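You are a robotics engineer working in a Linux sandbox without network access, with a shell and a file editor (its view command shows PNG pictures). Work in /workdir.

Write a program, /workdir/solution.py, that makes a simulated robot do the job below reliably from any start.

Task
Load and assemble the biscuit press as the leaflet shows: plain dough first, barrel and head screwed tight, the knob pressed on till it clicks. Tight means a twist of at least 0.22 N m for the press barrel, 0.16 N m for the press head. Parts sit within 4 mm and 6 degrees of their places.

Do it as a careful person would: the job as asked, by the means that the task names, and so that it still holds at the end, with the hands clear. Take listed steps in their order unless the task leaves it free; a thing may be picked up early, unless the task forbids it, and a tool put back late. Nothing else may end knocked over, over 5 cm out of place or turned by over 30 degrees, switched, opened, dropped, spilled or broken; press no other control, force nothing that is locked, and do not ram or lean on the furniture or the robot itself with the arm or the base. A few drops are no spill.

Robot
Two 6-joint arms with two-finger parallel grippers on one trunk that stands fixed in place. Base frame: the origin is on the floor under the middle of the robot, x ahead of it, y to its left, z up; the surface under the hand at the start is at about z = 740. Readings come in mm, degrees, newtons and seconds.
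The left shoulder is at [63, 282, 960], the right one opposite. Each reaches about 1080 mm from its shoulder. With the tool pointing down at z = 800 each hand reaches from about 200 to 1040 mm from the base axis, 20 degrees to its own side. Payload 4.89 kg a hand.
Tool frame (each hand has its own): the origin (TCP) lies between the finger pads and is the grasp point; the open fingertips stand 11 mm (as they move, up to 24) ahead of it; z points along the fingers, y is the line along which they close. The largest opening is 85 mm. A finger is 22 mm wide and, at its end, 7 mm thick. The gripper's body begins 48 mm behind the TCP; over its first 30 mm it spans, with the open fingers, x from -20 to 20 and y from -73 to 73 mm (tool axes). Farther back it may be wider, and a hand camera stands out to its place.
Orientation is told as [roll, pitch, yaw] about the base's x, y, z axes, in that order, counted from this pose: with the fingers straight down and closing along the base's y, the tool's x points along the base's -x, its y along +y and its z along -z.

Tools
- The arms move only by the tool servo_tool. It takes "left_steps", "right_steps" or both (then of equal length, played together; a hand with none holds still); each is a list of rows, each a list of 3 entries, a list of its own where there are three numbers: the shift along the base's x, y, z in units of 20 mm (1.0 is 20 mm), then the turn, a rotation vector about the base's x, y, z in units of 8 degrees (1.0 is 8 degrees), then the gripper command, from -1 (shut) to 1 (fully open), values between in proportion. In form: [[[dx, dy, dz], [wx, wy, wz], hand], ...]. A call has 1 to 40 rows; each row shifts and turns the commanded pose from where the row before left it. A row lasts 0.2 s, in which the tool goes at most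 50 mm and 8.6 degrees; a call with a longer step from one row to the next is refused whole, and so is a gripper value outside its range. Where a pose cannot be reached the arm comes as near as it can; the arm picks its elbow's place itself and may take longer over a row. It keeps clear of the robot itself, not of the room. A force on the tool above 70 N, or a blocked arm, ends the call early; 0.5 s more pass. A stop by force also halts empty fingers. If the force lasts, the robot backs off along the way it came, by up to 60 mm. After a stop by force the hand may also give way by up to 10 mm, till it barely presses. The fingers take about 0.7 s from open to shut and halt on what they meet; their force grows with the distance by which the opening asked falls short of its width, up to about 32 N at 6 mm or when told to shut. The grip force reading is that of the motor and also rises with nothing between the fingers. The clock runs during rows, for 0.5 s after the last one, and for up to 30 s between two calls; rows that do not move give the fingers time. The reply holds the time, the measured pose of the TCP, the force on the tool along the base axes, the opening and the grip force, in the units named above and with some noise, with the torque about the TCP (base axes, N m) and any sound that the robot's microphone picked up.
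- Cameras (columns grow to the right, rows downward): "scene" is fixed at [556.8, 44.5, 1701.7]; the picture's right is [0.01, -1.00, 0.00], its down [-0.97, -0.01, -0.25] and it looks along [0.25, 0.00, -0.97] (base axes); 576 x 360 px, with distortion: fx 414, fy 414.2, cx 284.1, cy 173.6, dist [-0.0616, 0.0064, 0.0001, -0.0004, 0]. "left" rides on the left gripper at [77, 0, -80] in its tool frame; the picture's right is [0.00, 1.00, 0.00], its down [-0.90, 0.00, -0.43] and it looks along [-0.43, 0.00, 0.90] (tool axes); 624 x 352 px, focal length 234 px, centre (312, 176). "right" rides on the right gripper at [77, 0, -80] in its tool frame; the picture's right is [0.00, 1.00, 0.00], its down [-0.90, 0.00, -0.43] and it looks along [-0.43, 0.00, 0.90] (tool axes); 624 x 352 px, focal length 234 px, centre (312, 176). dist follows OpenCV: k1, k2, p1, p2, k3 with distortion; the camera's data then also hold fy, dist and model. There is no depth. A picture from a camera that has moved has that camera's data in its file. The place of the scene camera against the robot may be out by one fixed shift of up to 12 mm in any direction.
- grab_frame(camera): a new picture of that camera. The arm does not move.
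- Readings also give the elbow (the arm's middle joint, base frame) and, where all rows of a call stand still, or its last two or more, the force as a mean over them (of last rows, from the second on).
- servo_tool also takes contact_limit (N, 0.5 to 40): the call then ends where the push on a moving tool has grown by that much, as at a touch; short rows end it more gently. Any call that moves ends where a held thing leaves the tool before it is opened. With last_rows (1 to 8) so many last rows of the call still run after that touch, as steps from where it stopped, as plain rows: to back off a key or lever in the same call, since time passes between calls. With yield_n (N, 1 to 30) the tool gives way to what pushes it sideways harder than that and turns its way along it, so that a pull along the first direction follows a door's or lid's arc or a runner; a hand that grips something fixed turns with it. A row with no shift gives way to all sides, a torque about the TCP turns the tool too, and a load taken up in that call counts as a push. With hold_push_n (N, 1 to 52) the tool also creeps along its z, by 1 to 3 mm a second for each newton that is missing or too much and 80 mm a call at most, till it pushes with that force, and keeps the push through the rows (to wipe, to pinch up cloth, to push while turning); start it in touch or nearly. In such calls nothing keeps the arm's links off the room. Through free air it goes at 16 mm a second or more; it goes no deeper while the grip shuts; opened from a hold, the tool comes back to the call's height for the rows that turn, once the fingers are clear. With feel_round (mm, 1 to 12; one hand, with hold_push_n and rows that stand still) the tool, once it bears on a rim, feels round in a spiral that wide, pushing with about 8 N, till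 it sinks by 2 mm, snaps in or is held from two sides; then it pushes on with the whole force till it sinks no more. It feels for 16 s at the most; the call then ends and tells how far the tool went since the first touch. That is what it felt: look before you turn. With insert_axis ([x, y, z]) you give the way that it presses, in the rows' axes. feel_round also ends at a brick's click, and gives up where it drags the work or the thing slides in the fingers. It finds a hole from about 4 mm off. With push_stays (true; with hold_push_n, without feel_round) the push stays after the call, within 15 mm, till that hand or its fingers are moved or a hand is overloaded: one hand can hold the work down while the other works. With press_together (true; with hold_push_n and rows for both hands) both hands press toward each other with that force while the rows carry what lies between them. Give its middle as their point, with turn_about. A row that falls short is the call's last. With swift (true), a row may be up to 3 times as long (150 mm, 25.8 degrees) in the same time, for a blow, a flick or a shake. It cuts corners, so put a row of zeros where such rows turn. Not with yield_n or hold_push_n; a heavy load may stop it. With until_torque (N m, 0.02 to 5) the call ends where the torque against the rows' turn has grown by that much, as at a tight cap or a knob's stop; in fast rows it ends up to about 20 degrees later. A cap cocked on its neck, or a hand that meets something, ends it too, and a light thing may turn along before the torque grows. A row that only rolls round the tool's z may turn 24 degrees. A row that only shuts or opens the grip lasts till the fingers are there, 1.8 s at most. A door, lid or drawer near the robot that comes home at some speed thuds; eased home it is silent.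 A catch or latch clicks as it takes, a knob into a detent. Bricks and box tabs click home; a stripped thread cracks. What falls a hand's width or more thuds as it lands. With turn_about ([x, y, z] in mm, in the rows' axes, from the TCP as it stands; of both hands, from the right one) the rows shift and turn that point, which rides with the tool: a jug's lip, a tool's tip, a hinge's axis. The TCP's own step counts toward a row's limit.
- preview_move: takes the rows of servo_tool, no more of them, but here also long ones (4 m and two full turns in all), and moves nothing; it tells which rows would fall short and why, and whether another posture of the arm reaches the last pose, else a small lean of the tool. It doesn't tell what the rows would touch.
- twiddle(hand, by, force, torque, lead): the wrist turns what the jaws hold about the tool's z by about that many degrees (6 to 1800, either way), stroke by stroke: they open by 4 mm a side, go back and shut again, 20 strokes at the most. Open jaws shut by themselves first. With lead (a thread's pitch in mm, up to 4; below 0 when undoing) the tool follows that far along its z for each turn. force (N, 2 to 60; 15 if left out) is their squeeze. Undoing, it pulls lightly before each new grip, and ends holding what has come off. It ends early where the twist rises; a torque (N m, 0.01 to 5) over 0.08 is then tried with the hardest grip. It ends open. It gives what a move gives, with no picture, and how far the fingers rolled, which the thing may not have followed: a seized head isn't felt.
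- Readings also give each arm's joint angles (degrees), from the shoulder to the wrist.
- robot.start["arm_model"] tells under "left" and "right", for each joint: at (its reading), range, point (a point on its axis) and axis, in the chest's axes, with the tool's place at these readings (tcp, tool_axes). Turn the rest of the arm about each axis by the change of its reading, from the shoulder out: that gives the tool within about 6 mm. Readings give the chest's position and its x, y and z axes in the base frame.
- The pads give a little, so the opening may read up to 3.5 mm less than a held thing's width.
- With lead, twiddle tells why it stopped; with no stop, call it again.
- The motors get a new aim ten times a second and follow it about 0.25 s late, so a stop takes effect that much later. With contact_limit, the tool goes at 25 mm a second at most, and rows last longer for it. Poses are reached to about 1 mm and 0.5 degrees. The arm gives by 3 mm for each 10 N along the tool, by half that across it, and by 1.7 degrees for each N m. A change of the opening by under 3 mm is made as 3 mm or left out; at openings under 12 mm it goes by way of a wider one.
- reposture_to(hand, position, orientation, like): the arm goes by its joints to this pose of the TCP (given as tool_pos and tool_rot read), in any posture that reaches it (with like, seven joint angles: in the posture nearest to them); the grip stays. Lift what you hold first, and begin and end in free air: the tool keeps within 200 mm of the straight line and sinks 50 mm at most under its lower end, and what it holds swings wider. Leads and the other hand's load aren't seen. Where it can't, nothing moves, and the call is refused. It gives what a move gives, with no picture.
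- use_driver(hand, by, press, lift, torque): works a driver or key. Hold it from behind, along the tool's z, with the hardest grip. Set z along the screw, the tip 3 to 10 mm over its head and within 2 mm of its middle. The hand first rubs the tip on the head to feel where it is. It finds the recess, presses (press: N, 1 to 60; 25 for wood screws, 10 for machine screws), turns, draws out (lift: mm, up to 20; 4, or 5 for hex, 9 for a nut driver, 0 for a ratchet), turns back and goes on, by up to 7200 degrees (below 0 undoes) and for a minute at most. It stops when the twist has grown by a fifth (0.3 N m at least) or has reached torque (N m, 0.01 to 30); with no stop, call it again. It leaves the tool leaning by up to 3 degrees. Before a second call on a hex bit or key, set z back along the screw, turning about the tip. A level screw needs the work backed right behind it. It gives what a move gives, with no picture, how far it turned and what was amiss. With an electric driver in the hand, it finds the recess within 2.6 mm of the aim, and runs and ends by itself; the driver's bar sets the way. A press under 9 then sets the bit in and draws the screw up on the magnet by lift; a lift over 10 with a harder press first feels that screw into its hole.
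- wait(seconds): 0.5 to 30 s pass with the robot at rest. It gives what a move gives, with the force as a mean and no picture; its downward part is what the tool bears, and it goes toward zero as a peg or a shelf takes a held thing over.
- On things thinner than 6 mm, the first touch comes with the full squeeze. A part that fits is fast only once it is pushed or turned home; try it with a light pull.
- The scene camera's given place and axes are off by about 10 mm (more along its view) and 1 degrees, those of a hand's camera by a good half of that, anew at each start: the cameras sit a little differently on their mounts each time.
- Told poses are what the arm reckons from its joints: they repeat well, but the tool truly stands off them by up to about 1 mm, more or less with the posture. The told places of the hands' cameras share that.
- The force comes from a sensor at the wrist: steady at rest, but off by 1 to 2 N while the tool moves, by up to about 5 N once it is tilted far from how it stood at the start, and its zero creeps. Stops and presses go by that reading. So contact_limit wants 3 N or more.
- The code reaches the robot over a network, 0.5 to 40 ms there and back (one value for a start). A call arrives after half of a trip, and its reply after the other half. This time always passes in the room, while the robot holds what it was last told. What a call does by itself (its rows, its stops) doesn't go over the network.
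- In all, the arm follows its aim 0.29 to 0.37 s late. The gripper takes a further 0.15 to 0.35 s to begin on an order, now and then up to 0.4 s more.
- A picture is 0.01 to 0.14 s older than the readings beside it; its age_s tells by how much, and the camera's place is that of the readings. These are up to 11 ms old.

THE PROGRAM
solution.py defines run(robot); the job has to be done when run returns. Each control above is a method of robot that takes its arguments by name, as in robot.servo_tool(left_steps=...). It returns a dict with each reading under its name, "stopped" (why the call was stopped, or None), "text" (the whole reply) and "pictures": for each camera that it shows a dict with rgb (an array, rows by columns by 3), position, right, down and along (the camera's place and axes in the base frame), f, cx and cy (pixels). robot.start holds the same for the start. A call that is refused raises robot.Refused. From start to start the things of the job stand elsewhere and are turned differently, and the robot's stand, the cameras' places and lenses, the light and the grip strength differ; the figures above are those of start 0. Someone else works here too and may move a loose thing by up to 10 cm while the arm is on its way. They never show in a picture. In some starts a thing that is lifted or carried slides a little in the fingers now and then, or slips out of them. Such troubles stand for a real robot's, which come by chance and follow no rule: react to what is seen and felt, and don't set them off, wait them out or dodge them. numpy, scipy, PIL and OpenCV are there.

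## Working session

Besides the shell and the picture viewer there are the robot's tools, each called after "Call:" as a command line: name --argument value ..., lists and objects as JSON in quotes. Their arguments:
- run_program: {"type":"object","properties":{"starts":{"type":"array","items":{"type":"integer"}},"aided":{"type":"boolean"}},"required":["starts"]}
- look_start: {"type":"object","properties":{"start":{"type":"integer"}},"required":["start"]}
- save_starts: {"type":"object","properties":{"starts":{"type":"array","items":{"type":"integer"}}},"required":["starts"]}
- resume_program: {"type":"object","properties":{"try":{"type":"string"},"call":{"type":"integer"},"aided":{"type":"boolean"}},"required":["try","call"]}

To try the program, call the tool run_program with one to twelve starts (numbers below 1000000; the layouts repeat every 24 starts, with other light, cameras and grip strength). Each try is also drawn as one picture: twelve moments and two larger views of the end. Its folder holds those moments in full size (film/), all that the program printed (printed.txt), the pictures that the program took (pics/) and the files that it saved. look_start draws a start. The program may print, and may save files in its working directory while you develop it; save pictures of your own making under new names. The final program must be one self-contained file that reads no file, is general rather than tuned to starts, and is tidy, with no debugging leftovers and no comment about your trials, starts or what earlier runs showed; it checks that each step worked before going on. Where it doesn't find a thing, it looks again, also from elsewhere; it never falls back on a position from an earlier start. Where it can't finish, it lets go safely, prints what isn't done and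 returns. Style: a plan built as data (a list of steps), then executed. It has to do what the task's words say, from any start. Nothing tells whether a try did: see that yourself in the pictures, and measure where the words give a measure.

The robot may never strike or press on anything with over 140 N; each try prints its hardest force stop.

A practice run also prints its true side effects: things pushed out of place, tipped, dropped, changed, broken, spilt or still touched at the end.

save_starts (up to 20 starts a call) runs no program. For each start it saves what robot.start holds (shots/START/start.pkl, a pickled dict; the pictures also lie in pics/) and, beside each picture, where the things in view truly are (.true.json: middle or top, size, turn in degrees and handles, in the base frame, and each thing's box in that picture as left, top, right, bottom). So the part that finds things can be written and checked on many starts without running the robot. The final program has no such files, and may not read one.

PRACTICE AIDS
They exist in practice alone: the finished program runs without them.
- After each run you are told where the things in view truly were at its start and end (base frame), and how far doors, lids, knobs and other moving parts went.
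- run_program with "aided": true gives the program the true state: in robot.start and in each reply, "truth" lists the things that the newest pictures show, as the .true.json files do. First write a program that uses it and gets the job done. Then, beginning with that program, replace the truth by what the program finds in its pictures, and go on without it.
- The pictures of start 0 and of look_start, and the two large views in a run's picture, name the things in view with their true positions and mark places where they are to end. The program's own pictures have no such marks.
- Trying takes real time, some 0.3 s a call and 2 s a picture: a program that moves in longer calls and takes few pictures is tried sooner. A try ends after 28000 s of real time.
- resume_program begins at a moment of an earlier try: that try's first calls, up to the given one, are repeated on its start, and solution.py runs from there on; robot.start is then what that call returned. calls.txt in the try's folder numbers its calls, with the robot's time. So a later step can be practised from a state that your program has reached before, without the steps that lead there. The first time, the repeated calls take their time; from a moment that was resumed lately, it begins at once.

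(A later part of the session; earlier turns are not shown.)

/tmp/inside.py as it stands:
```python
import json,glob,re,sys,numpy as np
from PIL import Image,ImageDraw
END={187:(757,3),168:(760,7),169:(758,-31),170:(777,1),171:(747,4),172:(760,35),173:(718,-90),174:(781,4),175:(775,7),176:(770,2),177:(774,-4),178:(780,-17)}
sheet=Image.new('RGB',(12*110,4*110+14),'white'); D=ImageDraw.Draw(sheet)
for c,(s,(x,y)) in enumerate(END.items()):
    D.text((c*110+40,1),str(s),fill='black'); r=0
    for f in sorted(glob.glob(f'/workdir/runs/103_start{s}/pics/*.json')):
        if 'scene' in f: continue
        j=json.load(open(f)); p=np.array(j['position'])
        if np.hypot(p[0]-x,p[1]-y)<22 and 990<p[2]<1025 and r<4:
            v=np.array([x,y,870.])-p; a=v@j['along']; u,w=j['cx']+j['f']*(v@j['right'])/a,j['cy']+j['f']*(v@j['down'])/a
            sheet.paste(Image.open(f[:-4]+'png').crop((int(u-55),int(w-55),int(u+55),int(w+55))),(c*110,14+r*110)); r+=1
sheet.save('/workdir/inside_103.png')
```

```bash
cd /workdir; cmp solution.py runs/104_start213/solution.py && cmp solution.py runs/103_start168/solution.py && echo same file
sed -i 's/^END=.*/END={203:(780,7),204:(757,28),205:(770,-1),206:(766,2),207:(758,15),208:(778,-4),209:(719,6),210:(775,2),212:(754,-36),213:(711,102),214:(788,5),215:(747,44)}/; s/103_start/104_start/; s/inside_103/inside_104/; s/4\*110+14/2*110+14/' /tmp/inside.py; python /tmp/inside.py
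grep -v "^done\|tightened" runs/10[34]_start*/printed.txt | sed 's/runs\/10._start//; s/\/printed.txt//' | sort -t: -k3
for p in barrel head; do grep -h "$p tightened" runs/10[34]_start*/printed.txt | awk '{print $4}' | sort -n | sed -n '1p;$p' | tr '\n' ' '; echo $p; done; grep -n "open(\|truth\|pickle\|import " solution.py
```

```text
same file
173:screw the barrel on: the barrel is not between the fingers
172:screw the barrel on: the barrel takes no thread
174:screw the barrel on: the barrel takes no thread
203:screw the barrel on: the barrel takes no thread
207:screw the barrel on: the barrel takes no thread
209:screw the barrel on: the barrel takes no thread
212:screw the barrel on: the barrel takes no thread
215:screw the barrel on: the barrel takes no thread
174:stand the foot within reach: the foot is not between the fingers
168:screw the head on: the head is no longer where it was seen
178:screw the head on: the head is not between the fingers
208:screw the head on: the head is not between the fingers
213:screw the head on: the head is not between the fingers
213:put the piston in: the piston is not between the fingers
178:put the rod in: the rod is not between the fingers
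178:put the rod in: the rod is not between the fingers
213:put the rod in: the rod is not between the fingers
213:tighten the barrel: the steadying hand has not got the press
0.30 0.46 barrel
0.24 0.29 head
7:import math
8:from contextlib import contextmanager
9:from dataclasses import dataclass, field
10:from functools import lru_cache
11:from itertools import product
12:from typing import Callable
14:import cv2
15:import numpy as np
16:from scipy.spatial.transform import Rotation
```

View /workdir/inside_104.png

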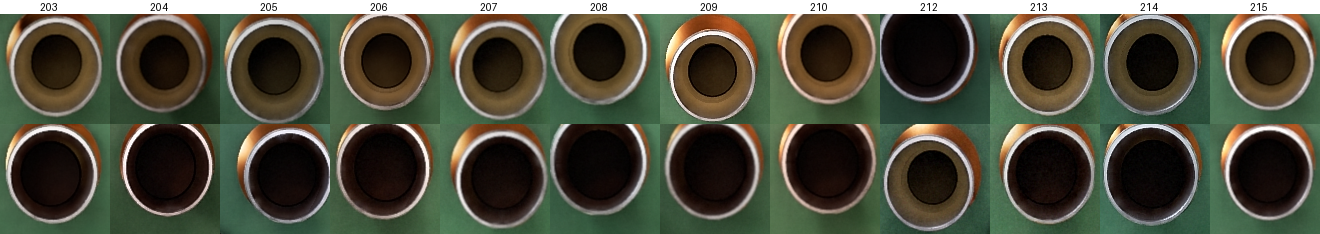

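View /workdir/runs/104_start213/film.png

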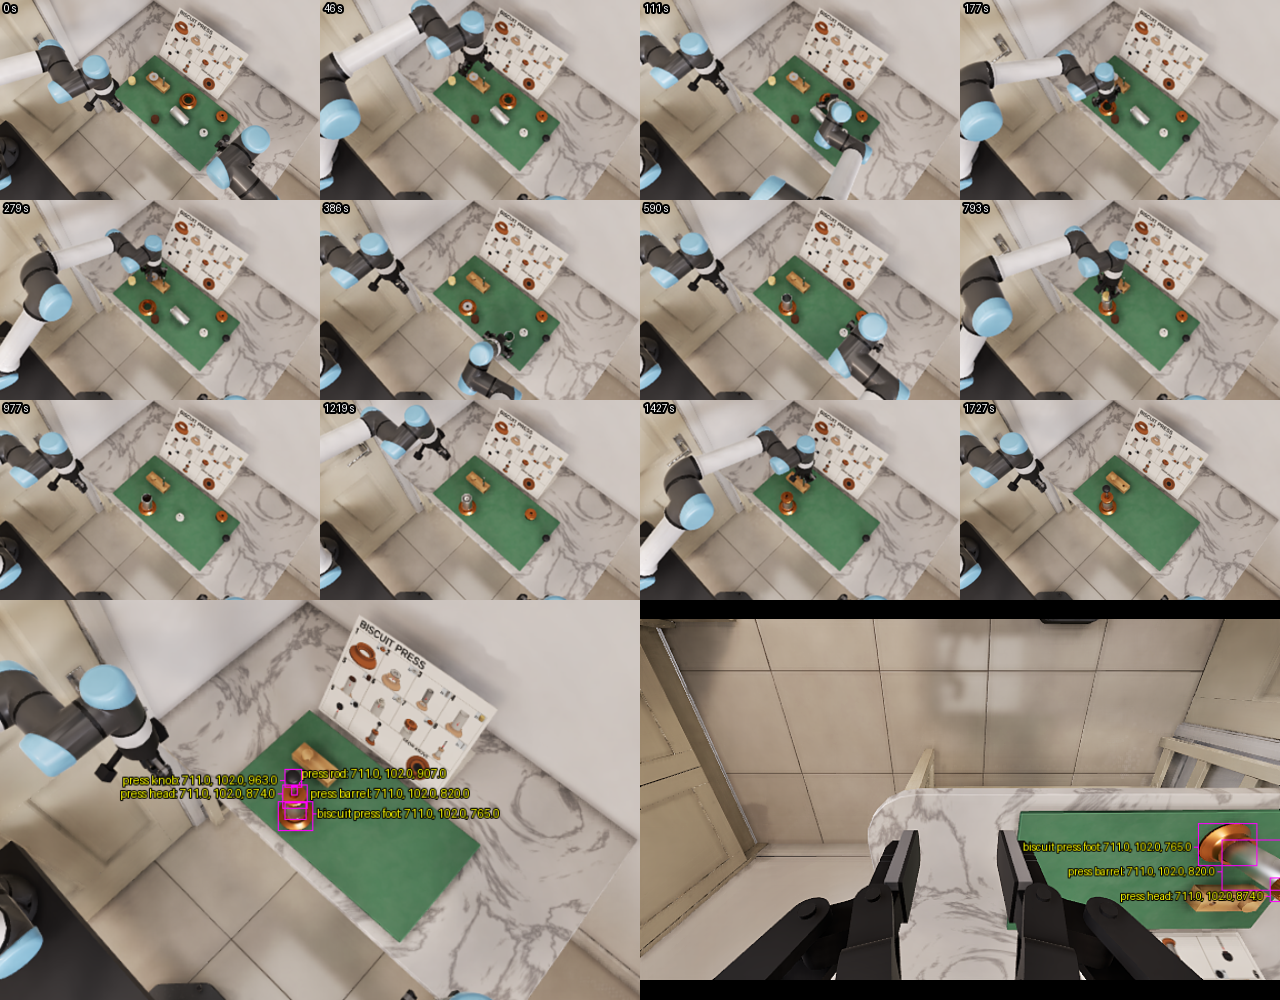

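```bash
cd /workdir; sed -i "s/for f in sorted(glob.glob(f'\/workdir\/runs\/104_start{s}\/pics\/\*.json')):/for f in sorted(glob.glob(f'\/workdir\/runs\/104_start{s}\/pics\/*.json'),key=lambda f:int(f.split('\/')[-1].split('_')[0])):/; s/; r+=1/; r+=1; s==212 and print(f)/; s/inside_104/inside_104_sorted/" /tmp/inside.py; python /tmp/inside.py
```

```text
/workdir/runs/104_start212/pics/723_left.json
/workdir/runs/104_start212/pics/1084_right.json
```

View /workdir/inside_104_sorted.png

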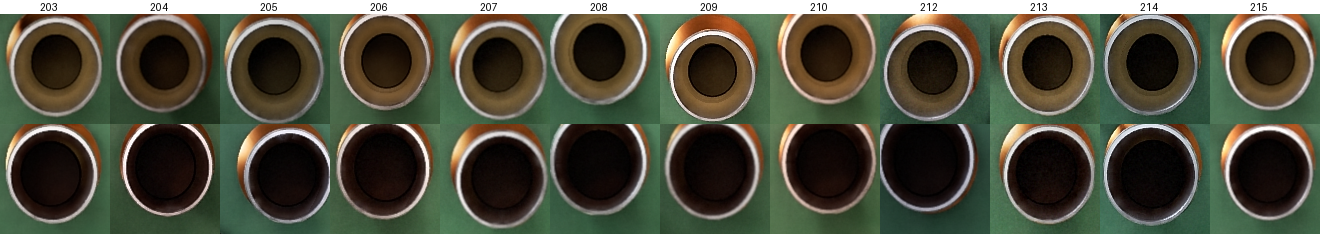

